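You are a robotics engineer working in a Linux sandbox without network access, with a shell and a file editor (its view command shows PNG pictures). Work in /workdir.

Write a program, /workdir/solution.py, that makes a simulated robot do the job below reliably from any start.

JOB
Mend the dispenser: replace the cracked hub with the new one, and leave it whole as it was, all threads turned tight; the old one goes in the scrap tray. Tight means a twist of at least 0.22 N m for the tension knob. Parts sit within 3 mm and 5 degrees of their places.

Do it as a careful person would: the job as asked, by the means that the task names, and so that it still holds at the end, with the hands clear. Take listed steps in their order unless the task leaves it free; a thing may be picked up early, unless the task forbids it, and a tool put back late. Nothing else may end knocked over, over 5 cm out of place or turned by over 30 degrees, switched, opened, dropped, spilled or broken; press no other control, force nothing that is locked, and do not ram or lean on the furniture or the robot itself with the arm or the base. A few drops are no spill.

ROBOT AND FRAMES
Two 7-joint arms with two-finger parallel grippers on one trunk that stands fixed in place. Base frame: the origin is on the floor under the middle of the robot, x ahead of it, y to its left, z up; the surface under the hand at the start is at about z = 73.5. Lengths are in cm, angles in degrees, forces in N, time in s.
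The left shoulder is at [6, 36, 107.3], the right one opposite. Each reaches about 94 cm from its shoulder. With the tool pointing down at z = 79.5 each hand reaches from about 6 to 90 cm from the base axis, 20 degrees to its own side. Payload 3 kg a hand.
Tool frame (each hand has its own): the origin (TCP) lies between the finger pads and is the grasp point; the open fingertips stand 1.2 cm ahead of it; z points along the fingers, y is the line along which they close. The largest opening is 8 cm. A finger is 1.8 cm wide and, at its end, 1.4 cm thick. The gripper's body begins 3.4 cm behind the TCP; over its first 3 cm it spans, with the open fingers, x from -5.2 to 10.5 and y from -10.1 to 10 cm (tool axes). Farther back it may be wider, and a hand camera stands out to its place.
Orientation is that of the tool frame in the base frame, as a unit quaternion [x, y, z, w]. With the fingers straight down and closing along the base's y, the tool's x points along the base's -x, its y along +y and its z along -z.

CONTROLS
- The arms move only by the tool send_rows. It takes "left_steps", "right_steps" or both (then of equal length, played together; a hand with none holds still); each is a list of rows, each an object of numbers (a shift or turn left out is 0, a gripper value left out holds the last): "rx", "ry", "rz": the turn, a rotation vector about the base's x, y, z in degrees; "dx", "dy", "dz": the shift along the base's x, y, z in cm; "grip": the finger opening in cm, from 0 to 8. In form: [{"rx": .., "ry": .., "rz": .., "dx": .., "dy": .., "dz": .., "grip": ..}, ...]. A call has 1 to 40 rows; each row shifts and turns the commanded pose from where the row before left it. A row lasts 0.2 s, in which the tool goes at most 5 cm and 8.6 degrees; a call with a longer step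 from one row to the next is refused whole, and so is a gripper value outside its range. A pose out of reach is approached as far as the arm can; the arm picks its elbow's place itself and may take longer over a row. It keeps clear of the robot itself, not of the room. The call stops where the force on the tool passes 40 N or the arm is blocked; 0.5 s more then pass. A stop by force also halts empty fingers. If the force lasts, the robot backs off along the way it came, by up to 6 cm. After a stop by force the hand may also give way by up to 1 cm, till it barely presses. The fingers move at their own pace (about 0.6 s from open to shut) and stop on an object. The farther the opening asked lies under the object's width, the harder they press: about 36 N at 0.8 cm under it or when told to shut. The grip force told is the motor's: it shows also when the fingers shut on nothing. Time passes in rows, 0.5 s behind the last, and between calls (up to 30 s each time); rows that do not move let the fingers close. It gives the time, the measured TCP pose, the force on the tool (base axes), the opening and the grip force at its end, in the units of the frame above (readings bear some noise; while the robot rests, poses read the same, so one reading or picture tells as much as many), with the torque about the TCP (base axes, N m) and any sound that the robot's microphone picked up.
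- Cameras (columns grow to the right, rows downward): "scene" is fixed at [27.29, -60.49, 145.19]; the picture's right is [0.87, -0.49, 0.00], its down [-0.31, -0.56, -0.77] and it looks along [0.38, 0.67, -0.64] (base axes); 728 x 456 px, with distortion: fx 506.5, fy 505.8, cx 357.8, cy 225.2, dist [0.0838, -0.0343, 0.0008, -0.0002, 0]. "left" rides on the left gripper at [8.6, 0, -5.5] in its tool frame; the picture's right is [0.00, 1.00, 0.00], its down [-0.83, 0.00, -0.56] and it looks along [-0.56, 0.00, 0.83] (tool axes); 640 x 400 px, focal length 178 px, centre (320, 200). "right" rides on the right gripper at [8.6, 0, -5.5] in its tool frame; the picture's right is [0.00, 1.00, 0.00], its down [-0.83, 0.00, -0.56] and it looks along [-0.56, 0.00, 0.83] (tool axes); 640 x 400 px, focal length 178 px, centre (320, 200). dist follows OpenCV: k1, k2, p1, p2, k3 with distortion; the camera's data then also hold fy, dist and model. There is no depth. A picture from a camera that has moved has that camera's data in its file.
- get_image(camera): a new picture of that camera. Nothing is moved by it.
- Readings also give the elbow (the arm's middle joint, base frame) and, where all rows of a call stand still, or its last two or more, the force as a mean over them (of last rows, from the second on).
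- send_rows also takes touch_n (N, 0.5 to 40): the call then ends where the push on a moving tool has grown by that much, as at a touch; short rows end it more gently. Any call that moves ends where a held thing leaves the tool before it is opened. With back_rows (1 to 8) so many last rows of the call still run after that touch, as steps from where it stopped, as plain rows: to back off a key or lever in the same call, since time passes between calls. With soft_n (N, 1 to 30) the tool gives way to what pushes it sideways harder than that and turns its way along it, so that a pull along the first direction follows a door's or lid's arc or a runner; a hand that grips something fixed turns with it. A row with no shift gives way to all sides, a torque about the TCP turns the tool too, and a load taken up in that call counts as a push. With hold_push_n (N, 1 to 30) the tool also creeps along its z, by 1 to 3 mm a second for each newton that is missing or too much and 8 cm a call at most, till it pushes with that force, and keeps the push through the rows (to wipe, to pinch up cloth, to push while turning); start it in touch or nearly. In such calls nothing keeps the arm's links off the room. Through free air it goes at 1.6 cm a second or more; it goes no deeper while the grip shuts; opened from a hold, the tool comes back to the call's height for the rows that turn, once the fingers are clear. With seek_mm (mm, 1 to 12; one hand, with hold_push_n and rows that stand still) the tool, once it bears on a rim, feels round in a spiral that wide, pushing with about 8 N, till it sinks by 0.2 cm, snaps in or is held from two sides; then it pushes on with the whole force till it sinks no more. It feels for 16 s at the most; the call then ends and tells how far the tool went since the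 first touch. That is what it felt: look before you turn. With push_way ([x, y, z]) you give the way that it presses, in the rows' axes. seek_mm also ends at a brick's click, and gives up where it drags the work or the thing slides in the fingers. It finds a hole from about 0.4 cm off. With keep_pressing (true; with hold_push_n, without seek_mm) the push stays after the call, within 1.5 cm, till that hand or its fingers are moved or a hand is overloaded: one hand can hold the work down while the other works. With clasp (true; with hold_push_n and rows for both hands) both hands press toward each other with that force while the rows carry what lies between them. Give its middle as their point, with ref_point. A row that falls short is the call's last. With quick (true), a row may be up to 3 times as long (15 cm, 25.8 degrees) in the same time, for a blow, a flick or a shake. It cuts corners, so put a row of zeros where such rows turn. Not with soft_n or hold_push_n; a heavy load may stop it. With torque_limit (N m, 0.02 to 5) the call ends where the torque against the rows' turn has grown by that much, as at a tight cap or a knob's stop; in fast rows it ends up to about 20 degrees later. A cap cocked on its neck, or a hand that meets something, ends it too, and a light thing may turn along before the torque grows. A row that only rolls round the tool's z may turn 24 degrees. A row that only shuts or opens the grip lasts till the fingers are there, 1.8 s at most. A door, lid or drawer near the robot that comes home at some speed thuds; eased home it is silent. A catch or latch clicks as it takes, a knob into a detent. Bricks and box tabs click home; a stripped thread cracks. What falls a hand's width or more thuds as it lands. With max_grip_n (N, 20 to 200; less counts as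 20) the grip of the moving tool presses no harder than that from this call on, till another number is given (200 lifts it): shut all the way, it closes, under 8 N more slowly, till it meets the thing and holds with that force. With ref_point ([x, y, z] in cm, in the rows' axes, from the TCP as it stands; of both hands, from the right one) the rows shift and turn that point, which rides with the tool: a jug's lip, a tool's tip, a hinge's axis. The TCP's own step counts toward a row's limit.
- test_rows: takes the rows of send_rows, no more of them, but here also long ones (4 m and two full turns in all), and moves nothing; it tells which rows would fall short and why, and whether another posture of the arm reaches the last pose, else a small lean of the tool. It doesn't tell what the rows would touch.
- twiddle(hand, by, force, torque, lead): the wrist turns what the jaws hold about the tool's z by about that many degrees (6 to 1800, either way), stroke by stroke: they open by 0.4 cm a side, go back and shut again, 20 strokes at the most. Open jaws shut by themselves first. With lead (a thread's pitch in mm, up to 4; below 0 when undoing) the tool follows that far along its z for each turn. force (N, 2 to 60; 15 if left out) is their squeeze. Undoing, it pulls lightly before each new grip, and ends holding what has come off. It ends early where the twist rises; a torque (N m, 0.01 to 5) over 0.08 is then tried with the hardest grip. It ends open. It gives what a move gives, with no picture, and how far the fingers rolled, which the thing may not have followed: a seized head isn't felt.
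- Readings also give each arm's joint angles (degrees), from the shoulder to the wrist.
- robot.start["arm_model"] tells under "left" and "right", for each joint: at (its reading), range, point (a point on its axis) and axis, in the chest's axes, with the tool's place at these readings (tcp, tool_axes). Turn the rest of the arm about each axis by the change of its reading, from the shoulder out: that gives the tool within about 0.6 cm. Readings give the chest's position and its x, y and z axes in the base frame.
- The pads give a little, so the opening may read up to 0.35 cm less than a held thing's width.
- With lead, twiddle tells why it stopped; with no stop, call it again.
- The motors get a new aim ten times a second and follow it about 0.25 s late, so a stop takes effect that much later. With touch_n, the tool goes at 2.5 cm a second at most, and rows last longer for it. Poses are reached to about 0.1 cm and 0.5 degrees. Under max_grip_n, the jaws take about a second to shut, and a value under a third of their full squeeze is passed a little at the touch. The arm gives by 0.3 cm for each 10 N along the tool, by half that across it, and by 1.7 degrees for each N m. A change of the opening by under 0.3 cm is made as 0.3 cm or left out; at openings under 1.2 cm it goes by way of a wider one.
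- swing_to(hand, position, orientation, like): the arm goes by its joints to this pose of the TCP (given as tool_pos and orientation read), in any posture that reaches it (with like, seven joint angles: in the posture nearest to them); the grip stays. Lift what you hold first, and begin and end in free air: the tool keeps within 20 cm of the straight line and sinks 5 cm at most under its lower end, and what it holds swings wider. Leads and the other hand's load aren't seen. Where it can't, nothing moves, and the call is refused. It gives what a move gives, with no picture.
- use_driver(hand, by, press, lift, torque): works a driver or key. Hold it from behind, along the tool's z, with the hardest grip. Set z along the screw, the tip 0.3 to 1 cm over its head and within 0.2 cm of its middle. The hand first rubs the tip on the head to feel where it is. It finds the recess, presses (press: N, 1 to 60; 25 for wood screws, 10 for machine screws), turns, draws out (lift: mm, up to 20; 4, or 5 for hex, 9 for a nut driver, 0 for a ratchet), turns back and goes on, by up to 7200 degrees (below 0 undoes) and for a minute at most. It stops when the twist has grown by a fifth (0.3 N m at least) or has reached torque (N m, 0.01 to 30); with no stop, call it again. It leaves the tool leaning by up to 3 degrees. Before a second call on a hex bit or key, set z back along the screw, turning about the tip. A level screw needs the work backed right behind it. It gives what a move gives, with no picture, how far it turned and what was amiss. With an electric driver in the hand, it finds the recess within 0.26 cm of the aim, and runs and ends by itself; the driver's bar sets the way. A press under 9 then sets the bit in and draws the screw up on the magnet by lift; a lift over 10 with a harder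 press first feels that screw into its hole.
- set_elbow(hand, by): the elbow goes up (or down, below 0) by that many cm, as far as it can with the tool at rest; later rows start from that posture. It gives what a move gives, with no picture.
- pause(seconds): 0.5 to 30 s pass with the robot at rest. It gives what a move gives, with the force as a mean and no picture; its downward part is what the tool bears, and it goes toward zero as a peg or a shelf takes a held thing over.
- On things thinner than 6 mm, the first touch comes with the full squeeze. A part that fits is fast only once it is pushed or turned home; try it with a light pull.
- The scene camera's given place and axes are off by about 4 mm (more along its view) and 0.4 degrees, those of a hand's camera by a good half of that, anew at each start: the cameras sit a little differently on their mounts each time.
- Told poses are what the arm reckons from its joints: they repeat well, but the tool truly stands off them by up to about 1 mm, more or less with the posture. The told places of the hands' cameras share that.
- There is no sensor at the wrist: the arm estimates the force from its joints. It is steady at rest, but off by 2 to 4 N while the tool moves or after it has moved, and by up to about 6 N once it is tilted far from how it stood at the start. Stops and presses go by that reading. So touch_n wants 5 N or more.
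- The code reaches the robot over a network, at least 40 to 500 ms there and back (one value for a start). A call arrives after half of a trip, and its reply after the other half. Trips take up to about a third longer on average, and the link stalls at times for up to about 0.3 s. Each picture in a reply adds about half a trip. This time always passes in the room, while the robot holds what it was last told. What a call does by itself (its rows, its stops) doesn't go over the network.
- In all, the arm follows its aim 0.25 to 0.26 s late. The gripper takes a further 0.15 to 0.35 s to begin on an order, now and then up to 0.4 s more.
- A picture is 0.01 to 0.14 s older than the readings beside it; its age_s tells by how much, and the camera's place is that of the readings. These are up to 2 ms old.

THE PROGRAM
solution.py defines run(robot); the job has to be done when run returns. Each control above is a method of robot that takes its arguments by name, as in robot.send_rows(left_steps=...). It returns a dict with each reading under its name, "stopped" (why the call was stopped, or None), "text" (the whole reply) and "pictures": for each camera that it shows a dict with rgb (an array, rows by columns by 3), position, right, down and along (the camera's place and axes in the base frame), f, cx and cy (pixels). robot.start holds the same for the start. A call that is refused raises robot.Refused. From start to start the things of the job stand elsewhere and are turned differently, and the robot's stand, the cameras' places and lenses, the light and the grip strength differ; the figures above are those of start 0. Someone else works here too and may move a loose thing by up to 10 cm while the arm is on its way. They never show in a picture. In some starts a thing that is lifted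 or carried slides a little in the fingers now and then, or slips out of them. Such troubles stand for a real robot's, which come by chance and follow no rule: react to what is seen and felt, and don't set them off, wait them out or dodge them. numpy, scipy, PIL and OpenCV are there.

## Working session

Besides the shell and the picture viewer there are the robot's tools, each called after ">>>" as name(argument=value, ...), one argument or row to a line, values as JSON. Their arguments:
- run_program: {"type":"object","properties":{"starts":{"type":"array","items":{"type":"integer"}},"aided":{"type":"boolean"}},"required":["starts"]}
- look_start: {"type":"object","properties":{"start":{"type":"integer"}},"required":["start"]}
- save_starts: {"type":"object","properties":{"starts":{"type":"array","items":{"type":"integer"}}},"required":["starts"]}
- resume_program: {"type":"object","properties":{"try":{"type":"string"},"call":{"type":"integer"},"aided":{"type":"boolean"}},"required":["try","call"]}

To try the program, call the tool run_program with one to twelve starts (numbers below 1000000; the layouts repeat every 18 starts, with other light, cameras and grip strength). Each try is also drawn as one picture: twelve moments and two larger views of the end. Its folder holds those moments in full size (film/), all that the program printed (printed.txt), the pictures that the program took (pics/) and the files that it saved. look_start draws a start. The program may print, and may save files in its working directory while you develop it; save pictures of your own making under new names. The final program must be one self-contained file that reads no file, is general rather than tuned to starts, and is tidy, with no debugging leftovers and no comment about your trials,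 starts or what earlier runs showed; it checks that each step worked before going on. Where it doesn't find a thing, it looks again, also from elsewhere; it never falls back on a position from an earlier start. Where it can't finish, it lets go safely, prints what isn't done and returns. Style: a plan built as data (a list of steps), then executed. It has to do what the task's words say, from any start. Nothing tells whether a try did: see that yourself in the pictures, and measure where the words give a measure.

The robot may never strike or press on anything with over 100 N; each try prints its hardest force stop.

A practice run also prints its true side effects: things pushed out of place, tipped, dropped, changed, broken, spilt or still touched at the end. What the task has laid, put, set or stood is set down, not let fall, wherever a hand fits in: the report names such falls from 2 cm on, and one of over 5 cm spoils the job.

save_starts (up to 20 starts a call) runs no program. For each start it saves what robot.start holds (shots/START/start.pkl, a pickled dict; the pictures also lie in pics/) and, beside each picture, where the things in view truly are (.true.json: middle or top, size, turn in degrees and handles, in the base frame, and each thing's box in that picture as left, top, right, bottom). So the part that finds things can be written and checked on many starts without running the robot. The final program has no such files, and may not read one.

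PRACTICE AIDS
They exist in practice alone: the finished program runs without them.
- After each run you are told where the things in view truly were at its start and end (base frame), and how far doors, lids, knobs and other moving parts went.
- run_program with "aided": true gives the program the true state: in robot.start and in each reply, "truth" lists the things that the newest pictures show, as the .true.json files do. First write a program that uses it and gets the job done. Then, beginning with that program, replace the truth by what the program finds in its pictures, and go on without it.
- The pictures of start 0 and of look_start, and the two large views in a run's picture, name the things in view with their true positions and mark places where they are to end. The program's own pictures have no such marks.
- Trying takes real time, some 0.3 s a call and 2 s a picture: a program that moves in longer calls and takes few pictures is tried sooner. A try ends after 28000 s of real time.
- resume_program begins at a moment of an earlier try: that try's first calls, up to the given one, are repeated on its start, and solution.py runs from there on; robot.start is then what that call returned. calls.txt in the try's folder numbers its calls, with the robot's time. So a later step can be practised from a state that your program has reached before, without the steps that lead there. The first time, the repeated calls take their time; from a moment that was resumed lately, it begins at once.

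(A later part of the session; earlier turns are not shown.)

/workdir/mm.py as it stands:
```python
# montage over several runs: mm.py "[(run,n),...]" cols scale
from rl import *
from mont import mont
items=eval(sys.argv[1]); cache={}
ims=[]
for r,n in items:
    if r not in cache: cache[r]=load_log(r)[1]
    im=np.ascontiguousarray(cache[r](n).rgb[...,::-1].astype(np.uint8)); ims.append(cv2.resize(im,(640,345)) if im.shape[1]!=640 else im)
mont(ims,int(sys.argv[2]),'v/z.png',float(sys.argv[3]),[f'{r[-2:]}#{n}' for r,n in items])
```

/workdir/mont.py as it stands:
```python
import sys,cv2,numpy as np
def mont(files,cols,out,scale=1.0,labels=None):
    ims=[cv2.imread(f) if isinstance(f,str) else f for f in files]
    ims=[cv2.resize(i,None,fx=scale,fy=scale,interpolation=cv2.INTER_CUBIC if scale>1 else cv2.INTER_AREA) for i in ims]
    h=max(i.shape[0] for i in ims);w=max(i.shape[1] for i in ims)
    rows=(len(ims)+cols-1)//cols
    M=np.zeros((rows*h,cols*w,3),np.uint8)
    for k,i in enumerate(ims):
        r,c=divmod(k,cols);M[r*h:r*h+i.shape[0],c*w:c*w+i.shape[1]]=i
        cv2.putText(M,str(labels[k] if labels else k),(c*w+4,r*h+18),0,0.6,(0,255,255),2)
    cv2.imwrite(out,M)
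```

```bash
cd /workdir; cat src/40_vision.py
```

```text
# ---------------------------------------------------------------- seeing

PALM_ROW = 345

# How much a pixel is like each colour, from its log ratios red/green (u) and blue/green (v) and its
# log brightness (w), all taken against the wood of the table.
COLOURS = {
    "wood": lambda u, v, w: ramp(-np.abs(u), -0.16, -0.08) * ramp(-np.abs(v), -0.2, -0.1),
    "blue": lambda u, v, w: ramp(v - u, 0.6, 0.9) * ramp(-u, 0.15, 0.3),
    "green": lambda u, v, w: ramp(-u - v, 0.08, 0.24) * ramp(-u, 0.15, 0.28),
    "yellow": lambda u, v, w: ramp(-v - 1.5 * np.maximum(u - 0.1, 0), 0.3, 0.55) * ramp(u, -0.25, -0.12),
    "orange": lambda u, v, w: ramp(u, 0.12, 0.24) * ramp(-v - 0.2 * u, -0.22, -0.1) * ramp(u + 0.2 * v, 0.02, 0.12),
    "red": lambda u, v, w: ramp(u, 0.15, 0.35) * ramp(v, -0.2, -0.05),
    "neutral": lambda u, v, w: ramp(v - u, 0.06, 0.19) * ramp(u - v, -0.85, -0.65) * ramp(u + v, -0.2, -0.1),
    "black": lambda u, v, w: COLOURS["neutral"](u, v, w) * ramp(-w, 0.15, 0.42),
    "grey": lambda u, v, w: COLOURS["neutral"](u, v, w) * ramp(w, -0.7, -0.5),
    "pale": lambda u, v, w: COLOURS["neutral"](u, v, w) * ramp(w, -0.42, -0.22),
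    "film": lambda u, v, w: np.maximum(COLOURS["green"](u, v, w), 0.6 * COLOURS["black"](u, v, w)),
    "paper": lambda u, v, w: ramp(v - u, 0.12, 0.24) * ramp(w, -0.45, -0.2),
}


class View:
    """A picture with its camera. The spheres are parts of the robot that may hide things."""

    def __init__(self, picture, camera, spheres, mount=np.zeros(6), fingers=np.zeros((0, 4))):
        self.camera, self.fingers = camera, fingers
        self.rgb = np.ascontiguousarray(picture["rgb"][:None if camera == "scene" else PALM_ROW], np.float32)
        self.size = np.array(self.rgb.shape[1::-1])
        self.focal = np.array([picture["f"], picture.get("fy", picture["f"])])
        self.centre = np.array([picture["cx"], picture["cy"]])
        self.dist = np.array(picture.get("dist", np.zeros(5)), float)
        self.told = camera_pose(picture)
        self.remount(mount)
        self.spheres = spheres[np.linalg.norm(spheres[:, :3] - self.eye, axis=1) > spheres[:, 3] + 2]
        self.maps = {}
        log = np.log(cv2.GaussianBlur(self.rgb, (0, 0), 0.7) + 8)
        tone = np.dstack([log[..., 0] - log[..., 1], log[..., 2] - log[..., 1], log.mean(2)])
        self.tone = tone - self._wood(tone)

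    def remount(self, mount):
        """Shift and turn the camera against its told pose, in its own axes."""
        pose = self.told.outer(Pose(mount[:3], turn(mount[3:])))
        self.eye, self.axes = pose.position, pose.axes

    def _wood(self, tone):
        grid = np.stack(np.meshgrid(np.arange(35.0, 100, 1.5), np.arange(-45.0, 60, 1.5), TABLE), -1).reshape(-1, 3)
        uv = self.project(grid)
        seen = self.sample(tone, uv[self.inside(uv)])
        wood = np.array([0.19, -0.33, 4.97], np.float32)
        for reach in (0.2, 0.12, 0.07):
            near = seen[np.linalg.norm(seen[:, :2] - wood[:2], axis=1) < reach]
            if len(near) > 30:
                wood = np.median(near, 0)
        return wood

    def like(self, colour):
        if colour not in self.maps:
            self.maps[colour] = COLOURS[colour](*np.moveaxis(self.tone, 2, 0)).astype(np.float32)
        return self.maps[colour]

    def like_thing(self, thing):
        """As like; in the tray, whose floor is a dark grey too, only a pale grey counts."""
        return self.like("pale" if (thing.colour, thing.place) == ("grey", "tray") else thing.colour)

    def depth(self, points):
        return (points - self.eye) @ self.axes[:, 2]

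    def project(self, points):
        local = (points - self.eye) @ self.axes
        xy = local[..., :2] / np.maximum(local[..., 2:], 1e-3)
        if self.dist.any():
            k1, k2, p1, p2, k3 = self.dist
            x, y = xy[..., 0], xy[..., 1]
            r2 = np.minimum(x * x + y * y, 1.2)
            gain = 1 + r2 * (k1 + r2 * (k2 + r2 * k3))
            xy = np.stack([x * gain + 2 * p1 * x * y + p2 * (r2 + 2 * x * x),
                           y * gain + 2 * p2 * x * y + p1 * (r2 + 2 * y * y)], -1)
        return np.where(local[..., 2:] > 0.3, xy * self.focal + self.centre, -9999.0)

    def hit(self, pixel, z):
        """Where the ray through a pixel comes down to height z, or None."""
        xy = cv2.undistortPoints(((pixel - self.centre) / self.focal).reshape(1, 1, 2), np.eye(3), self.dist).ravel()
        ray = self.axes @ [xy[0], xy[1], 1]
        reach = (z - self.eye[2]) / ray[2] if ray[2] < -0.05 else -1
        return self.eye + ray * reach if reach > 0 else None

    def inside(self, uv, margin=2):
        return np.all((uv > margin) & (uv < self.size - 1 - margin), -1)

    @staticmethod
    def sample(image, uv):
        """Values of an image at pixels of any shape (..., 2)."""
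        flat = np.ascontiguousarray(uv, np.float32).reshape(-1, 2)
        padded = np.zeros((len(flat) // 256 + 1, 256, 2), np.float32)
        padded.reshape(-1, 2)[:len(flat)] = flat
        out = cv2.remap(image, padded, None, cv2.INTER_LINEAR, borderMode=cv2.BORDER_REPLICATE)
        return out.reshape((-1,) + image.shape[2:])[:len(flat)].reshape(uv.shape[:-1] + image.shape[2:])

    def hull(self, points):
        """Corners of the outline of a convex piece, as points and as pixels."""
        points = points[self.depth(points) > 0.5]
        if len(points) < 3:
            return None
        uv = self.project(points)
        order = cv2.convexHull(uv.astype(np.float32), returnPoints=False).ravel()
        return (points[order], uv[order]) if len(order) > 2 else None

    def hidden(self, points, middle, others):
        """Which points, of a thing with that middle, lie outside the picture or behind something."""
        uv = self.project(points)
        out = ~self.inside(uv)
        rays, reach = unit(points - self.eye), np.linalg.norm(points - self.eye, axis=1)
        for spheres, limit in ((self.spheres, reach[:, None]), (self.fingers, np.inf)):
            to = spheres[:, :3] - self.eye
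            along = rays @ to.T
            out |= ((along > 0) & (along < limit) & ((to * to).sum(1) - along ** 2 < spheres[:, 3] ** 2)).any(1)
        for other in others:
            if isinstance(other, Leaflet):
                out |= other.screens(self.eye, points)
            elif not (isinstance(other, Tray) and other.holds(middle)):
                for piece in other.blockers():
                    nearer = np.linalg.norm(piece.mean(0) - self.eye) < np.linalg.norm(middle - self.eye)
                    hull = self.hull(piece) if nearer else None
                    if hull is not None:
                        out |= (beyond(hull[1], uv) < 1.5) & (points[:, 2] < piece[:, 2].max() - 0.05)
        return out

    def outline(self, thing, count=72):
        """Points along a thing's outline, with their pixels, outward normals and their piece's middle pixel."""
        hulls = [h for h in map(self.hull, thing.surfaces()) if h is not None]
        found = [(np.zeros((0, 3)),) + (np.zeros((0, 2)),) * 3]
        for hull in hulls:
            points, uv = (np.vstack([a, a[:1]]) for a in hull)
            edges = np.diff(uv, axis=0)
            lengths = np.linalg.norm(edges, axis=1) + 1e-9
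            ends = np.cumsum(lengths)
            marks = (np.arange(count) + 0.5) / count * ends[-1]
            k = np.searchsorted(ends, marks)
            spots = points[k + 1] + (points[k] - points[k + 1]) * ((ends[k] - marks) / lengths[k])[:, None]
            pixels, middle = self.project(spots), (uv.min(0) + uv.max(0)) / 2
            normals = unit(edges[k, ::-1] * [1, -1])
            keep = np.ones(count, bool)
            for other in hulls:
                if other is not hull:
                    keep &= beyond(other[1], pixels) > 0.5
            found.append((spots[keep], pixels[keep], normals[keep], np.tile(middle, (keep.sum(), 1))))
        return [np.vstack(column) for column in zip(*found)]

    def match(self, thing, others):
        """How well a thing at its pose matches the picture (1 at best), and how much this view counts."""
        points, uv, normals, middles = self.outline(thing, 36)
        if len(points) < 8:
            return 0.0, 0.0
        seen = ~self.hidden(points, thing.middle, others)
        width = self.focal[0] * 2 * thing.radius / max(self.depth(thing.middle), 1)
        if seen.mean() < 0.3 or width < 7:
            return 0.0, 0.0
        like, uv, normals, middles = self.like_thing(thing), uv[seen], normals[seen], middles[seen]
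        within = self.sample(like, np.array([middles + (uv - middles) * k for k in (0.55, 0.8)])).mean()
        around = self.sample(like, uv + normals * (2 + 0.1 * width)).mean()
        return float(within - around), float(seen.mean() ** 2 * min(width / 25, 2))

    def edges(self, thing, others, reach, with_bore=False):
        """Edges near a thing's outline: its points, their normals, the edge pixels and their weights."""
        points, uv, normals, _ = self.outline(thing)
        is_bore = np.zeros(len(points), bool)
        if with_bore and thing.bore and thing.axis @ unit(self.eye - thing.point(thing.height)) > 0.3:
            rim = lathe((thing.bore, thing.height))[::2] @ thing.axes.T + thing.position
            pixels = self.project(rim)
            across = unit((np.roll(pixels, 1, 0) - np.roll(pixels, -1, 0))[:, ::-1] * [1, -1])
            across *= np.sign(((pixels.mean(0) - pixels) * across).sum(1))[:, None]
            points, uv, normals = np.vstack([points, rim]), np.vstack([uv, pixels]), np.vstack([normals, across])
            is_bore = np.r_[is_bore, np.ones(len(rim), bool)]
        keep = ~self.hidden(points, thing.middle, others)
        points, uv, normals, is_bore = points[keep], uv[keep], normals[keep], is_bore[keep]
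        steps = np.arange(-reach - 3, reach + 3.1, 0.5)
        lines = uv[:, None] + normals[:, None] * steps[:, None]
        colour, like = self.sample(self.rgb, lines), self.sample(self.like_thing(thing), lines)
        face = colour[is_bore, :3].mean(1, keepdims=True)
        change = np.linalg.norm(colour[is_bore] - face, axis=2) / (np.linalg.norm(face, axis=2) + 30)
        like[is_bore] = np.minimum.accumulate(1 - ramp(change, 0.05, 0.17), axis=1)
        spots = np.arange(6, len(steps) - 6)
        drop = sum(like[:, spots - k] - like[:, spots + k] for k in (2, 3, 4, 5)) / 4
        slope = np.linalg.norm(colour[:, spots + 1] - colour[:, spots - 1], axis=2)
        best = np.argmax(np.maximum(drop, 0) * np.sqrt(slope) * np.exp(-0.5 * (steps[spots] / reach) ** 2), 1)
        rows = np.arange(len(points))
        window = colour[rows[:, None], spots[best, None] + np.arange(-4, 5)]
        gain = np.maximum(np.einsum("nkc,nc->nk", np.diff(window, axis=1), window[:, -1] - window[:, 0]), 0) ** 2
        offset = steps[spots[best]] + (gain @ np.arange(-1.75, 1.8, 0.5)) / (gain.sum(1) + 1e-9)
        return points, normals, uv + normals * offset[:, None], ramp(drop[rows, best], 0.15, 0.55)

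    def misfit(self, points, normals, pixels):
        """Pixels by which the edges lie beyond the points, and the gradient of that for a shift of each point."""
        uv = self.project(points)
        gradient = np.stack([((self.project(points + d) - uv) * normals).sum(1) for d in np.eye(3) * 0.01], 1) * 100
        return ((pixels - uv) * normals).sum(1), gradient

    def blobs(self, thing):
        """Where the thing's middle would be for each patch of its colour that has about its size."""
        mask = cv2.morphologyEx((self.like_thing(thing) > 0.5).astype(np.uint8), cv2.MORPH_OPEN, np.ones((2, 2), np.uint8))
        count, _, stats, centres = cv2.connectedComponentsWithStats(mask)
        out = []
        for k in np.flatnonzero(stats[:, 4] > 12):
            point = self.hit(centres[k] - 0.5, TABLE + min(thing.height / 2, thing.radius)) if k else None
            if point is not None:
                area = stats[k, 4] * (self.depth(point) / self.focal[0]) ** 2
                if 0.2 < area / (thing.radius * (2.4 * thing.radius + 1.2 * thing.height)) < 4:
                    out.append(point)
        return out


def camera_pose(picture):
    axes = np.column_stack([picture["right"], picture["down"], picture["along"]])
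    return Pose(picture["position"], Rotation.from_matrix(axes).as_matrix())


def beyond(corners, uv):
    """About how many pixels each of uv lies outside a convex outline (below 0 inside)."""
    normals = unit((np.roll(corners, -1, 0) - corners)[:, ::-1] * [1, -1])
    return (uv @ normals.T - (corners * normals).sum(1)).max(1)


def match(thing, views, others):
    """The match of a thing over several views, and how much they count together."""
    scores, weights = np.array([v.match(thing, others) for v in views]).T
    return float(scores @ weights / (weights.sum() + 1e-9)), float(weights.sum())


def fit(thing, views, others, slack, play=2.0, frame=np.eye(3), pivot=None, with_bore=False):
    """A copy of the thing, moved so that its outline lies on the edges in the views, and the share that does.

    slack: how far it may be expected to be shifted along (cm) and turned about (degrees) the frame's axes;
    play: how far off (cm) its outline may be at first; pivot: the height on its axis about which it turns.
    """
    spread = np.r_[slack[:3], np.radians(slack[3:]), 0.4 * bool(thing.spins), 0.3] + 1e-5

    def refine(pose):
        moved, share = np.zeros(8), 0.0
        for share_of_play in (1, 1, 0.6, 0.35, 0.2, 0.1, 0, 0):
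            centre = pose.point(pose.height / 2 if pivot is None else pivot)
            normal, right, good, count = np.diag(spread ** -2), -moved / spread ** 2, 0.0, 1e-9
            for view in views:
                reach = int(np.clip(share_of_play * play * view.focal[0] / max(view.depth(centre), 3), 2, 30))
                points, normals, pixels, weights = view.edges(pose, others, reach, with_bore and reach < 9)
                if len(points) < 6:
                    continue
                miss, gradient = view.misfit(points, normals, pixels)
                miss -= moved[7]
                lever = np.cross(points - centre, gradient)
                rows = np.column_stack([gradient @ frame, lever @ frame, lever @ pose.axis, np.ones(len(miss))])
                good, count = good + np.sum((weights > 0.3) * np.exp(-0.3 * miss ** 2)), count + len(miss)
                weights = weights / (1 + (miss / (0.35 * reach)) ** 2) * (0.2 if view.camera == "scene" else 1)
                normal, right = normal + (rows.T * weights) @ rows, right + (rows.T * weights) @ miss
            step = np.linalg.solve(normal, right)
            moved, share = moved + step, good / count
            spin = turn(frame @ step[3:6] + pose.axis * step[6])
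            pose = pose.at(centre + frame @ step[:3] + spin @ (pose.position - centre), spin @ pose.axes)
        return pose, share

    starts = [thing.at(thing.position, thing.axes @ turn(UP * np.radians(spin))) for spin in thing.spins or [0]]
    return max(map(refine, starts), key=lambda result: result[1])


def settle(thing, views, others, play=2.0):
    """Fit a thing that stands or lies on a level surface."""
    return fit(thing, views, others, (3, 3, 0, 0, 0, 25 if 10 < thing.tilt < 170 else 0), play)[0]


def fit_held(part, view, tool):
    """Fit a part between the jaws, where it can slide and pivot but hardly move along the line of closing.

    It is taken to have stayed as it was unless another pose fits clearly better.
    """
    pivot = np.clip((tool.position - part.position) @ part.axis, 0, part.height)
    still = fit(part, [view], [], (0.2, 0.1, 0.2, 0.5, 1, 0.5), 0.25, tool.axes, pivot, True)
    slid = [fit(part.at(part.position + UP * z), [view], [], (0.6, 0.15, 0.6, 1, 6, 1), 1.0, tool.axes, pivot, True)
            for z in (0, -0.8, 0.8)]
    best = max(slid, key=lambda result: result[1])
    return best if best[1] > still[1] + 0.06 else still


def fit_mount(groups, views, others, doubt):
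    """The shift and turn of a camera on its mount with which its views agree on where some things stand.

    The things of a group stand on one axis, which may be as far as doubt (cm) from where it is believed to be.
    """
    marks = [(g, thing) for g, group in enumerate(groups) for thing in group]
    spread = np.r_[[0.3] * 3, np.radians([0.35] * 3), [0.03] * 3 * len(views), [doubt] * 2 * len(groups), [0.3] * len(marks)]
    state = np.zeros(len(spread))
    for reach in (12, 8, 5, 3, 2, 2):
        normal, right = np.diag(spread ** -2), -state / spread ** 2
        for i, view in enumerate(views):
            view.remount(state[:6])
            stray = slice(6 + 3 * i, 9 + 3 * i)
            view.eye = view.eye + state[stray]
            for k, (g, thing) in enumerate(marks):
                shift, blur = 6 + 3 * len(views) + 2 * g + np.arange(2), k - len(marks)
                thing = thing.at(thing.position + [*state[shift], 0])
                points, normals, pixels, weights = view.edges(thing, [o for o in others if o.name != thing.name], reach)
                miss, gradient = view.misfit(points, normals, pixels)
                miss -= state[blur]
                rows = np.zeros((len(miss), len(state)))
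                rows[:, :3], rows[:, stray] = -gradient @ view.axes, -gradient
                rows[:, 3:6] = -np.cross(points - view.eye, gradient) @ view.axes
                rows[:, shift], rows[:, blur] = gradient[:, :2], 1
                weights = weights / (1 + (miss / (0.3 * reach)) ** 2)
                normal, right = normal + (rows.T * weights) @ rows, right + (rows.T * weights) @ miss
        state = state + np.linalg.solve(normal, right)
    for view in views:
        view.remount(state[:6])
    return state[:6]


def find_leaflet(leaflet, views):
    """The leaflet where the views show paper inside its edges, wood in front and its blue disc, or None."""
    def on_board(across, up):
        return np.column_stack([np.multiply(up, leaflet.LEAN), across, np.multiply(up, leaflet.TOP)])

    span, rise = np.linspace(-20, 20, 14), np.linspace(0.03, 0.4, 4)
    probes = [("paper", on_board(np.tile(span, 3), np.repeat([0.025, 0.45, 0.86], 14)), 1.0),
              ("paper", on_board(np.repeat([-20.2, 20.2], 4), np.tile(rise, 2)), 0.5),
              ("wood", np.array([[x, y, 0] for x in (-1.2, -3) for y in span]), 1.0),
              ("wood", np.array([[x, y, 0] for x in (0, 2) for y in (-22.5, 22.5)]), 0.5),
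              ("blue", on_board([-15.2, -15.2, -11.8, -18.6], [0.09, 0.33, 0.21, 0.21]), 0.7)]

    def score(poses):
        cos, sin = np.cos(np.radians(poses[:, 2:])), np.sin(np.radians(poses[:, 2:]))
        total = np.zeros(len(poses))
        for colour, (x, y, z), weight in ((c, p.T, w) for c, p, w in probes):
            points = np.stack([poses[:, :1] + cos * x - sin * y, poses[:, 1:2] + sin * x + cos * y, 0 * cos + z + TABLE], -1)
            for view in views:
                uv = view.project(points)
                total += weight * (view.sample(view.like(colour), uv) * view.inside(uv)).mean(1)
        return total / len(views) / sum(p[2] for p in probes)

    def grid(*axes):
        return np.stack(np.meshgrid(*axes), -1).reshape(-1, 3)

    poses = grid(np.arange(50.0, 115, 2), np.arange(-50.0, 60, 3), np.arange(-30.0, 31, 6))
    for size in (1.0, 0.4):
        scores = np.concatenate([score(chunk) for chunk in np.array_split(poses, len(poses) // 4000 + 1)])
        around = grid(*[np.arange(-2, 3) * size * k for k in (1, 1.3, 2.5)])
        poses = (poses[np.argsort(-scores)[:8], None] + around).reshape(-1, 3)
    scores = score(poses)
    x, y, yaw = poses[np.argmax(scores)]
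    return leaflet.at([x, y, TABLE], turn(UP * np.radians(yaw))) if scores.max() > 0.35 else None


def find(thing, views, others):
    """The thing lying anywhere on the table, the foot or the tray in any of its resting poses, or None."""
    spots = []
    for view in views:
        for spot in view.blobs(thing):
            screened = any(isinstance(o, Leaflet) and o.screens(view.eye, spot[None])[0] for o in others)
            if 25 < spot[0] < 125 and abs(spot[1]) < 85 and not screened and all(np.linalg.norm(spot - s) > 1.5 for s in spots):
                spots.append(spot)
    guesses = []
    for spot in spots:
        floor = max([TABLE] + [other.floor(spot) for other in others if isinstance(thing, Part)])
        poses = [thing.resting(spot, tilt, azimuth, floor) for tilt in thing.rests for azimuth in azimuths_of(thing, tilt)]
        scores = [match(p, views, others) for p in poses[:1] + poses[1::4]]
        if max(s for s, _ in scores) > 0.15:
            guesses.append((max(s * min(w, 1) for s, w in scores), poses))
    guesses.sort(key=lambda g: -g[0])
    fitted = [best_pose(poses, views, others) for _, poses in guesses[:3]]
    fitted = [f for f in fitted if f[1] > 0.5]
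    return max(fitted, key=lambda f: f[1])[0] if fitted else None


def azimuths_of(thing, tilt):
    if isinstance(thing, Tray) or tilt == 90:
        return range(0, 180, 30)
    return [0] if tilt in (0, 180) else range(0, 360, 30)


def best_pose(poses, views, others):
    """Of several poses of a thing, the one that fits the views best, and its match."""
    poses = sorted(poses, key=lambda p: -match(p, views, others)[0])
    level = [p for p in poses[3:] if not 10 < p.tilt < 170 and not isinstance(p, Tray)]
    results = []
    for pose in poses[:3] + level:
        pose = settle(pose, views, others)
        score, weight = match(pose, views, others)
        share = fit(pose, views, others, np.zeros(6), 0)[1]
        results.append((score + share + 0.08 * (pose.tilt < 10), pose, score * min(1, weight / 0.4)))
    return max(results, key=lambda r: r[0])[1:]
```

```bash
cd /workdir; sed -n 156,203p runs/017_start22/dev.txt | cut -c1-230
```

```text
   choose [0.5s] roll->rod left cost 0.11 az -165 angle 78
#139 t403 send_rows l 14 {} -> [58.67, 22.16, 106.52] F[-0.2, 3.7, -1.1] Mz0.1 w5.54 
#140 t406 swing_to l 0 {} -> [50.04, 54.47, 106.48] F[0.4, 3.4, -0.5] Mz0.18 w5.54 
   confirm [0.1s] #142 True m[0.47 1.24] foot [55.78 16.89 83.3 ] tilt 0.0 err [ 0.08 -0.21  0.  ] ttilt 0
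   confirm [0.0s] #142 True m[1.   1.24] plug [44.28 52.82 80.6 ] tilt 0.0 err [ 0.18  0.02 -0.  ] ttilt 0
#143 t409 send_rows l 11 {} -> [50.27, 54.5, 81.23] F[-0.1, 1.8, -0.7] Mz0.08 w8.0 
   confirm [0.0s] #144 True m[0.99 2.  ] plug [43.58 52.72 80.6 ] tilt 0.0 err [-0.52 -0.08 -0.  ] ttilt 0
#145 t412 send_rows l 11 {'touch_n': 9} -> [45.33, 53.13, 80.32] F[-0.1, 2.3, 0.2] Mz0.12 w8.0 
#146 t414 send_rows l 7 {'touch_n': 7} -> [43.83, 52.85, 79.96] F[0.8, 2.9, -1.0] Mz0.25 w8.0 
#147 t415 send_rows l 1 {} -> [43.84, 52.85, 79.96] F[0.9, 2.4, -1.1] Mz0.2 w5.25 
#148 t417 send_rows l 5 {} -> [43.84, 52.84, 85.0] F[0.3, 2.3, -3.7] Mz0.14 w5.25 
   measure_load [0.1s] #149 True in hand [-6.42 -0.06  0.83] axis [79.   0.1] plug [44.23 52.94 85.64] tilt 1.0 err [0.13 0.04 0.04] ttilt 0
   plan_put [0.5s] roll->rod cost 0.15 az -135 spot [55.8 16.9 80. ] tilt 0
#150 t423 send_rows l 25 {} -> [65.61, 26.69, 88.49] F[-0.4, 2.6, -3.2] Mz0.13 w5.25 
   confirm [0.0s] #152 True m[0.68 2.  ] foot [55.49 16.99 83.3 ] tilt 0.0 err [-0.21 -0.11  0.  ] ttilt 0
   measure_load [0.0s] #152 False in hand [-6.39 -0.04  0.92] axis [79.1  0.2] plug [65.58 26.64 89.18] tilt 31.0 err [0.08 0.14 0.08] ttilt 30
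#153 t427 send_rows l 17 {} -> [55.28, 16.76, 101.5] F[1.8, 4.1, -3.0] Mz0.08 w5.22 
   measure_load [0.0s] #155 False in hand [-6.41 -0.04  0.95] axis [78.9  0.1] plug [ 55.51  16.95 102.15] tilt 0.3 err [ 0.11  0.15 -0.05] ttilt 1
#156 t432 send_rows l 17 {'touch_n': 7} -> [55.3, 16.75, 94.77] F[0.4, 2.5, -1.6] Mz0.06 w5.22 
   measure_load [0.1s] #157 False in hand [-6.4  -0.03  0.95] axis [78.9  0.1] plug [55.54 16.98 95.43] tilt 0.4 err [0.04 0.18 0.03] ttilt 1
#158 t433 send_rows l 2 {} -> [55.25, 16.75, 94.43] F[-0.7, 2.8, -2.2] Mz0.16 w5.22 
#159 t436 send_rows l 12 {'touch_n': 6} -> [55.26, 16.81, 92.65] F[-0.2, 3.3, -1.3] Mz0.29 w5.22 
   plug_rides_up [0.1s] False
#161 t440 send_rows l 19 {'touch_n': 13} -> [55.4, 16.87, 83.28] F[3.8, 3.5, -0.8] Mz-0.03 w5.25 
#162 t443 send_rows l 22 {'touch_n': 6} -> [55.39, 16.84, 82.64] F[3.3, 2.0, -1.2] Mz0.05 w5.25 stopped in row 8 (left hand): TOUCH the row's line, as far along as the tool got
   lower [0.0s] -0.02
#163 t444 send_rows l 1 {} -> [55.31, 16.77, 82.62] F[0.7, 3.8, -1.9] Mz0.13 w7.25 
#164 t445 send_rows l 5 {} -> [59.41, 20.98, 83.87] F[0.3, 2.1, -1.1] Mz-0.09 w7.25 
   confirm [0.0s] #165 True m[0.83 1.3 ] foot [55.71 17.16 83.3 ] tilt 0.0 err [0.01 0.06 0.  ] ttilt 0
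   shows [0.0s] #165 plug False m[-0.03  1.48]
>>> While trying to fit the roll: the roll is not to be seen on its seat.
#166 t447 send_rows l 1 {} -> [59.4, 20.97, 83.85] F[0.4, 2.2, -1.1] Mz-0.1 w7.95 
#167 t450 send_rows l 13 {} -> [59.45, 20.95, 106.53] F[0.0, 3.0, -2.2] Mz0.14 w7.95 
   shows [0.0s] #170 plug False m[-0.11  2.25]
   search [1.6s] #170 False lost plug:roll roll
#171 t454 swing_to l 0 {} -> [57.97, 20.0, 108.45] F[-1.5, 2.9, 0.2] Mz0.13 w7.95 
   shows [0.0s] #173 plug False m[0.2  2.14]
   search [1.4s] #173 False lost plug:roll roll
#174 t458 swing_to l 0 {} -> [71.96, 4.99, 108.48] F[-1.2, 2.3, -0.3] Mz-0.01 w7.95 
   shows [0.0s] #176 plug False m[-0.03  1.8 ]
   search [1.1s] #176 True table plug:lost roll [55.31 17.62 78.5 ] tilt 0.0 err [-0.29  0.52 -1.5 ] ttilt 0
   choose [1.0s] NONE
>>> While trying to fit the roll: no way was found to move the roll.
#177 t461 send_rows l 1 {} -> [71.96, 5.05, 108.43] F[-0.4, 2.4, 0.5] Mz-0.03 w7.95 
   shows [0.0s] #180 roll True m[0.59 2.5 ]
   search [0.0s] #180 True rod plug:lost roll [55.71 17.16 80.  ] tilt 0.0 err [0.11 0.06 0.  ] ttilt 0
>>> Done: fit the roll.
   shows [0.0s] #183 plug False m[-0.02  2.05]
```

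```bash
cd /workdir; cat src/70_planner.py
```

```text
# ---------------------------------------------------------------- planning moves

Pick = namedtuple("Pick", "cost hand grasp pose q_hover onward q_onward")
Put = namedtuple("Put", "cost route spot")

BACK = 6.0


def squeeze(gap, least, ample):
    """A cost that is 0 with ample room, 1 with the least that will do, and infinite below that."""
    return np.where(gap < least, np.inf, ramp(-gap, -ample, -least) ** 2)


def gap(spheres, things):
    """The least room between each set of spheres (..., count, 4) and the things."""
    gaps = [(t.distance(spheres[..., :3]) - spheres[..., 3]).min(-1) for t in things]
    return np.min(gaps, 0) if gaps else np.full(spheres.shape[:-2], 99.0)


def headroom(spheres):
    return (spheres[..., 2] - spheres[..., 3]).min(-1) - TABLE


def lean_towards(thing, azimuth):
    return np.degrees(np.arctan2(thing.axis @ heading(azimuth), thing.axis[2]))


def grasp_pose(part, grasp, azimuth):
    """The tool's pose for a grasp, lifted where the hand would else meet the table."""
    axes = tool_axes(azimuth, grasp.angle - lean_towards(part, azimuth))
    pose = Pose(part.point(grasp.height) - axes[:, 2] * grasp.ahead, axes)
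    return pose.shifted(UP * max(0, 0.17 - headroom(pose.place(hand_spheres(8)))))


def grasp_angle(held):
    """The angle between the fingers and the axis of a part that is held at a pose in the tool frame."""
    return np.degrees(np.arctan2(held.axes[0, 2], -held.axes[2, 2]))


def holding_pose(held, target, azimuth):
    """The tool's pose that brings a part, held at a pose in the tool frame, to the target."""
    axes = tool_axes(azimuth, grasp_angle(held) - lean_towards(target, azimuth))
    axes = turn_between(axes @ held.axes[:, 2], target.axis) @ axes
    return Pose(target.position - axes @ held.position, axes)


def grasp_azimuths(part):
    """The azimuths at which level jaws close square to the part's axis."""
    return bearing(part.axis) + np.array([0, 180]) if 10 < part.tilt < 170 else np.arange(-180, 180, 15)


def grasp_options(part, fitting):
    """Pairs of a grasp and an azimuth from which to take the part."""
    if fitting:
        return [(part.fitting, azimuth) for azimuth in grasp_azimuths(part)]
    waists = [(part.fitting.height, part.fitting.width)] if part.tilt < 10 else part.waists
    options = [(Grasp(wrapped(tilt + lean_towards(part, azimuth)), height, 0.2, width), azimuth)
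               for azimuth in grasp_azimuths(part) for tilt in (-34, -18, 0, 18, 34, 46, 56) for height, width in waists]
    return [option for option in options if grasp_pose(part, *option).position[2] < part.point(option[0].height)[2] + 0.9]


class Planner:
    """Finds ways for one hand, and for the part that it is to move, among the things as they are known."""

    # The least room that will do, the room that is ample, and the leeway given once a part is held.
    ROOMS = np.array([
        (3, 25, 2.5),  # degrees from a joint to its end
        (32, 60, 4),  # bend of the elbow
        (3.5, 9, 0.7),  # from the arm to the rest of the robot
        (1, 6, 0.5),  # from the arm to things and the table
        (0.8, 4, 0.4),  # from the hand to things
        (0, 1e-3, 0.25),  # from the hand to the table and to the things that it has to come near
        (0.8, 2, 0.4),  # from the held part to things
    ])

    def __init__(self, bench, hand, part=None, ignored=()):
        self.bench, self.hand, self.arm, self.part = bench, hand, hand.arm, part
        self.own = [part, bench.face(part)] if part else []
        self.things = bench.others(*self.own, *ignored)
        self.stack = [t for t in bench.stack() if t in self.things]
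        other = bench.partner(hand)
        body = other.arm.body(other.rest[1])
        self.robot = np.vstack([self.arm.column(), other.arm.column(), body[0], other.arm.bulk(body, Pose.stack(other.rest[:1]))[0, -4:]])
        self.least = self.ROOMS[:, 0].copy()
        if hand.load is not None:
            now = self.rooms(hand.q[None], Pose.stack([hand.pose]))[:3, 0]
            self.least -= self.ROOMS[:, 2]
            self.least[:3] = np.minimum(self.least[:3], now - 0.2)

    def rooms(self, q, poses, opening=8.0, load=None, tight=()):
        """The room of each kind in ROOMS that postures leave."""
        body, hand = self.arm.body(q), poses.place(hand_spheres(opening))
        bulk = self.arm.bulk(body, poses)[:, :, None]
        loose = [t for t in self.things if t not in tight]
        return np.array([
            self.arm.slack(q), q[:, 3],
            (np.linalg.norm(bulk[..., :3] - self.robot[:, :3], axis=-1) - bulk[..., 3] - self.robot[:, 3]).min((1, 2)),
            np.minimum(gap(body, self.things), headroom(body)),
            gap(hand, loose), np.minimum(gap(hand, tight), headroom(hand)),
            gap(hand, []) if load is None else gap(poses.place(load), loose)])

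    def strain(self, q, poses, **carrying):
        """The cost of postures: of their lack of room, and of their likeness to those that have failed."""
        cost = squeeze(self.rooms(q, poses, **carrying), self.least[:, None], self.ROOMS[:, 1:2]).sum(0)
        for pose in self.hand.shunned:
            shift, angle = poses.distance_to(pose)
            cost += 1.5 * ramp(-shift, -12, -4) * ramp(-angle, -50, -15)
        return cost

    def follow(self, q, route, leaving=False, **carrying):
        """The postures at the end of routes that are followed by rows, and the worst strain on the way.

        With leaving, the first leg rises from where the hand already is, and may lack room.
        """
        q, cost = np.array(np.broadcast_to(q, (len(route[0].position), 7))), np.zeros(len(route[0].position))
        for leg, (start, end) in enumerate(zip(route, route[1:])):
            for poses in start.steps_to(end, 2.5, 10):
                live = np.isfinite(cost)
                if live.any():
                    before = q[live]
                    q[live], miss = self.arm.solve(before, poses[live], 2)
                    jump = np.abs(q[live] - before).max(1)
                    strain = np.minimum(self.strain(q[live], poses[live], **carrying), 3 if leaving and leg == 0 else np.inf)
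                    cost[live] = np.maximum(cost[live], strain + squeeze(-miss, -0.3, -0.1) + squeeze(-jump, -25, -14))
        return q, cost

    def postures(self, poses, **carrying):
        """Comfortable postures for poses, and their strain."""
        q, miss = self.arm.solve(np.tile(self.hand.home, (len(poses.position), 1)), poses, 26, 0.3)
        return q, self.strain(q, poses, **carrying) + squeeze(-miss, -0.3, -0.1)

    def best_pose(self, poses, dislike=None):
        """The best of some poses, with the posture in which to come down to it, or None."""
        poses = Pose.stack(poses)
        q, cost = self.postures(poses)
        q_hover, way = self.follow(q, [poses, poses.raised_to(HOVER)])
        cost = np.maximum(cost, way) + (dislike(self.arm.body(q)) if dislike else 0)
        best = np.argmin(cost)
        return (poses[best], q_hover[best]) if np.isfinite(cost[best]) else None

    def can_swing(self, start, end):
        q = np.linspace(start, end, 30)
        poses = self.arm.pose(q)
        spheres = np.concatenate([self.arm.body(q), poses.place(hand_spheres(8))], 1)
        return min(gap(spheres, self.things).min(), headroom(spheres).min()) > 2.5

    def load_shape(self, held):
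        """Spheres in the tool frame that cover the part, with the plug if that rides in it."""
        return np.vstack([held.outer(self.part.pose.inner(t.pose)).place(t.spheres()) for t in self.own])

    def off_side(self, azimuths):
        """Side grasps at the rod keep to one azimuth, so that what is left of the camera's errors cancels."""
        if self.part.fitting.angle < 30 or self.bench.rod_azimuth is None:
            return 0.0
        return 0.006 * np.minimum(np.abs(wrapped(azimuths - self.bench.rod_azimuth)), 60)

    def approaches(self, options, onward, tight):
        """Of some pairs of a grasp and an azimuth, those that can be reached and then shifted onward; the best first."""
        poses = Pose.stack([grasp_pose(self.part, *option) for option in options])
        opening = min(8, max(grasp.width for grasp, _ in options) + 3.5)
        q, cost = self.postures(poses, opening=opening, tight=self.own + tight)
        live = np.flatnonzero(np.isfinite(cost))
        if not live.size:
            return []
        poses, q, cost = poses[live], q[live], cost[live]
        near = poses.backed(BACK)
        q_hover, way_in = self.follow(q, [poses, near, near.raised_to(HOVER)], opening=opening, tight=self.own + tight)
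        q_onward, way_out = self.follow(q, [poses, poses.shifted(onward)], opening=opening, tight=tight)
        cost = np.max([cost, way_in, way_out], 0) + 0.1 * np.abs(q - self.hand.home).mean(1) / 30
        if self.part.place == "rod":
            cost += self.off_side(np.array([options[k][1] for k in live]))
        if options[0][0] != self.part.fitting:
            cost += 0.3 * (1 + poses.axes[:, 2, 2])
        return [Pick(cost[k], self.hand, options[live[k]][0], poses[k], q_hover[k], poses[k].shifted(onward), q_onward[k])
                for k in np.argsort(cost)[:np.isfinite(cost).sum()]]

    def picks(self, fitting):
        """The best few ways to take the part and lift it, for each kind of grasp; the best first."""
        part, picks = self.part, []
        lift = UP * (ROD_TIP + 2 - part.seat if part.place == "rod" else 5)
        tight = self.stack if self.bench.foot.floor(part.middle) > TABLE else []
        for pick in self.approaches(grasp_options(part, fitting), lift, tight):
            if sum(np.allclose(pick.grasp, other.grasp, atol=0.3) for other in picks) < (3 if fitting else 1):
                picks.append(pick)
        return picks

    def drags(self):
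        """Ways to pinch the part from any side and draw it over the table to where it lies freer; the best first."""
        part = self.part
        shifts = np.array([8 * heading(a) for a in range(0, 360, 20)])
        shape = part.pose.place(part.spheres())
        room = sum(np.minimum(gap(shape + np.pad(shifts * share, ((0, 0), (0, 1)))[:, None], self.things), 12 * share) / share
                   for share in (0.2, 0.5, 1))
        options = [(Grasp(tilt + lean_towards(part, azimuth), part.height / 2, 0.2, 2 * part.radius), azimuth)
                   for azimuth in range(-180, 180, 15) for tilt in (-18, 0, 18, 34, 46)]
        return self.approaches(options, shifts[np.argmax(room)], self.things)

    def put_on_rod(self, q, start, held, width):
        """The best way from a pose to the part's seat: past a look at the foot, over the tip and down."""
        foot, part = self.bench.foot, self.part
        seat = self.bench.seated(part)
        azimuths = start.azimuth + np.arange(-150, 151, 15)
        ends = Pose.stack([holding_pose(held, seat, azimuth) for azimuth in azimuths])
        over = ends.shifted(UP * (ROD_TIP + 2 - part.seat))
        sight = over
        if part.fitting.angle > 30:
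            sight = Pose.stack([Pose(at_height(foot.position - 14 * heading(a), TABLE + 15), tool_axes(a, 48)) for a in azimuths])
        starts = Pose.stack([start] * len(azimuths))
        best = None
        high = Pose(sight.raised_to(over.position[0, 2]).position, over.axes)
        extra = 0.002 * np.abs(azimuths - start.azimuth) + self.off_side(azimuths)
        for level in (sight.position[0, 2], over.position[0, 2]):
            route = [starts, starts.raised_to(level), sight.raised_to(level), sight, high, over]
            put = self.finish(q, route, ends, self.stack, held, width, extra)
            if put and (best is None or put.cost + 0.3 < best.cost):
                best = put._replace(spot=seat)
        return best

    def put_down(self, q, start, held, width, spots, floor=TABLE, tight=()):
        """The best way from a pose to set the part down, as upright as can be, on one of the spots (point, cost)."""
        part = self.part
        leans = {side * lean: abs(lean - part.nearest_rest(lean)) / 60 + np.sqrt(part.nearest_rest(lean)) / 3
                 for lean in part.leans for side in (1, -1) if -45 < wrapped(grasp_angle(held) - side * lean) < 85}
        options = [(part.resting(spot, lean, azimuth, floor), azimuth, cost + extra + 0.002 * abs(azimuth - start.azimuth))
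                   for spot, cost in spots for lean, extra in leans.items() for azimuth in start.azimuth + np.arange(-150, 151, 30)]
        if not options:
            return None
        ends = Pose.stack([holding_pose(held, target, azimuth) for target, azimuth, _ in options])
        extra = np.array([cost + self.lies_awkwardly(target) for target, _, cost in options])
        keep = np.argsort(extra + self.postures(ends, opening=width, tight=tight)[1])[:40]
        ends, starts, best = ends[keep], Pose.stack([start] * len(keep)), None
        for rise in (5, ROD_TIP + 2):
            above = ends.shifted(UP * rise)
            level = np.maximum(above.position[:, 2], start.position[2])
            route = [starts, starts.raised_to(level), above.raised_to(level), ends.shifted(UP * 5)]
            put = self.finish(q, route, ends, tight, held, width, extra[keep])
            if put and (best is None or put.cost + 0.3 < best.cost):
                best = put._replace(spot=options[keep[put.spot]][0])
        return best

    def lies_awkwardly(self, target):
        """A part that has to be laid down is the harder to stand up later, the more its top points away from the arm."""
        away = unit(at_height(target.position - self.arm.shoulder, 0))
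        return (target.nearest_rest(target.tilt) > 0) * (1 + target.axis @ away)

    def finish(self, q, route, ends, tight, held, width, extra):
        """The best of some routes, each continued down to its end pose and away from there with open jaws."""
        load, away = self.load_shape(held), ends.backed(BACK)
        q, carry = self.follow(q, route, self.hand.load is not None, opening=width, load=load)
        q, lower = self.follow(q, [route[-1], ends], opening=width, load=load, tight=tight)
        q, leave = self.follow(q, [ends, away, away.raised_to(HOVER)], opening=min(8, width + 2), tight=tight)
        cost = np.max([carry, lower, leave], 0) + extra
        best = np.argmin(cost)
        return Put(cost[best], [poses[best] for poses in route[1:] + [ends]], best) if np.isfinite(cost[best]) else None

    def free_spots(self, spots, lanes, fitting):
        """The best of some spots, with their costs, for the part to stand free and for this hand to take it again."""
        part = self.part
        columns = np.array([[0, 0, z, part.radius] for z in (1, part.height)]) + np.pad(spots, ((0, 0), (0, 1)))[:, None]
        cost = 2 * squeeze(gap(columns, self.things), 3, 13) + np.linalg.norm((spots - part.middle)[:, :2], axis=1) / 60
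        for lane in lanes:
            room = np.linalg.norm(columns[:, :, None, :3] - lane[:, :3], axis=3) - lane[:, 3] - part.radius
            cost += 3 * ramp(-room.min((1, 2)), -5, -1)
        grasp, found = part.fitting if fitting else part.fitting._replace(angle=0), []
        order = np.argsort(cost)[:np.isfinite(cost).sum()]
        while len(order) and (len(found) < 8 or found[0][1] > cost[order[0]] + 0.3):
            batch, order = order[:50], order[50:]
            poses = Pose.stack([grasp_pose(part.resting(spots[k]), grasp, a) for k in batch for a in range(-180, 180, 30)])
            q, strain = self.postures(poses)
            strain = np.maximum(strain, self.follow(q, [poses, poses.backed(BACK)])[1])
            total = cost[batch] + np.sort(strain.reshape(len(batch), -1))[:, :2].mean(1)
            found = sorted(found + [f for f in zip(spots[batch], total) if np.isfinite(f[1])], key=lambda f: f[1])
        return found[:8]
```

```bash
cd /workdir; python mm.py "[('017_start22',157),('017_start22',160),('017_start22',165),('017_start21',160)]" 2 1.0 2>&1 | tail -3; grep -B1 -n plug_rides runs/017_start21/dev.txt | cut -c1-200
```

```text
189-#151 t492 send_rows l 12 {'touch_n': 6} -> [73.66, 25.09, 92.66] F[3.0, -1.5, -1.1] Mz0.75 w5.31 
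190:   plug_rides_up [0.1s] False
```

```bash
cd /workdir; python mm.py "[('017_start22',157),('017_start22',160),('017_start22',165),('017_start21',152)]" 2 1.0 2>&1 | tail -3; ls runs/017_start22/film
```

```text
00_0s.png
01_554s.png
02_721s.png
03_790s.png
04_853s.png
05_893s.png
06_921s.png
07_947s.png
08_978s.png
09_997s.png
10_1024s.png
11_1033s.png
```

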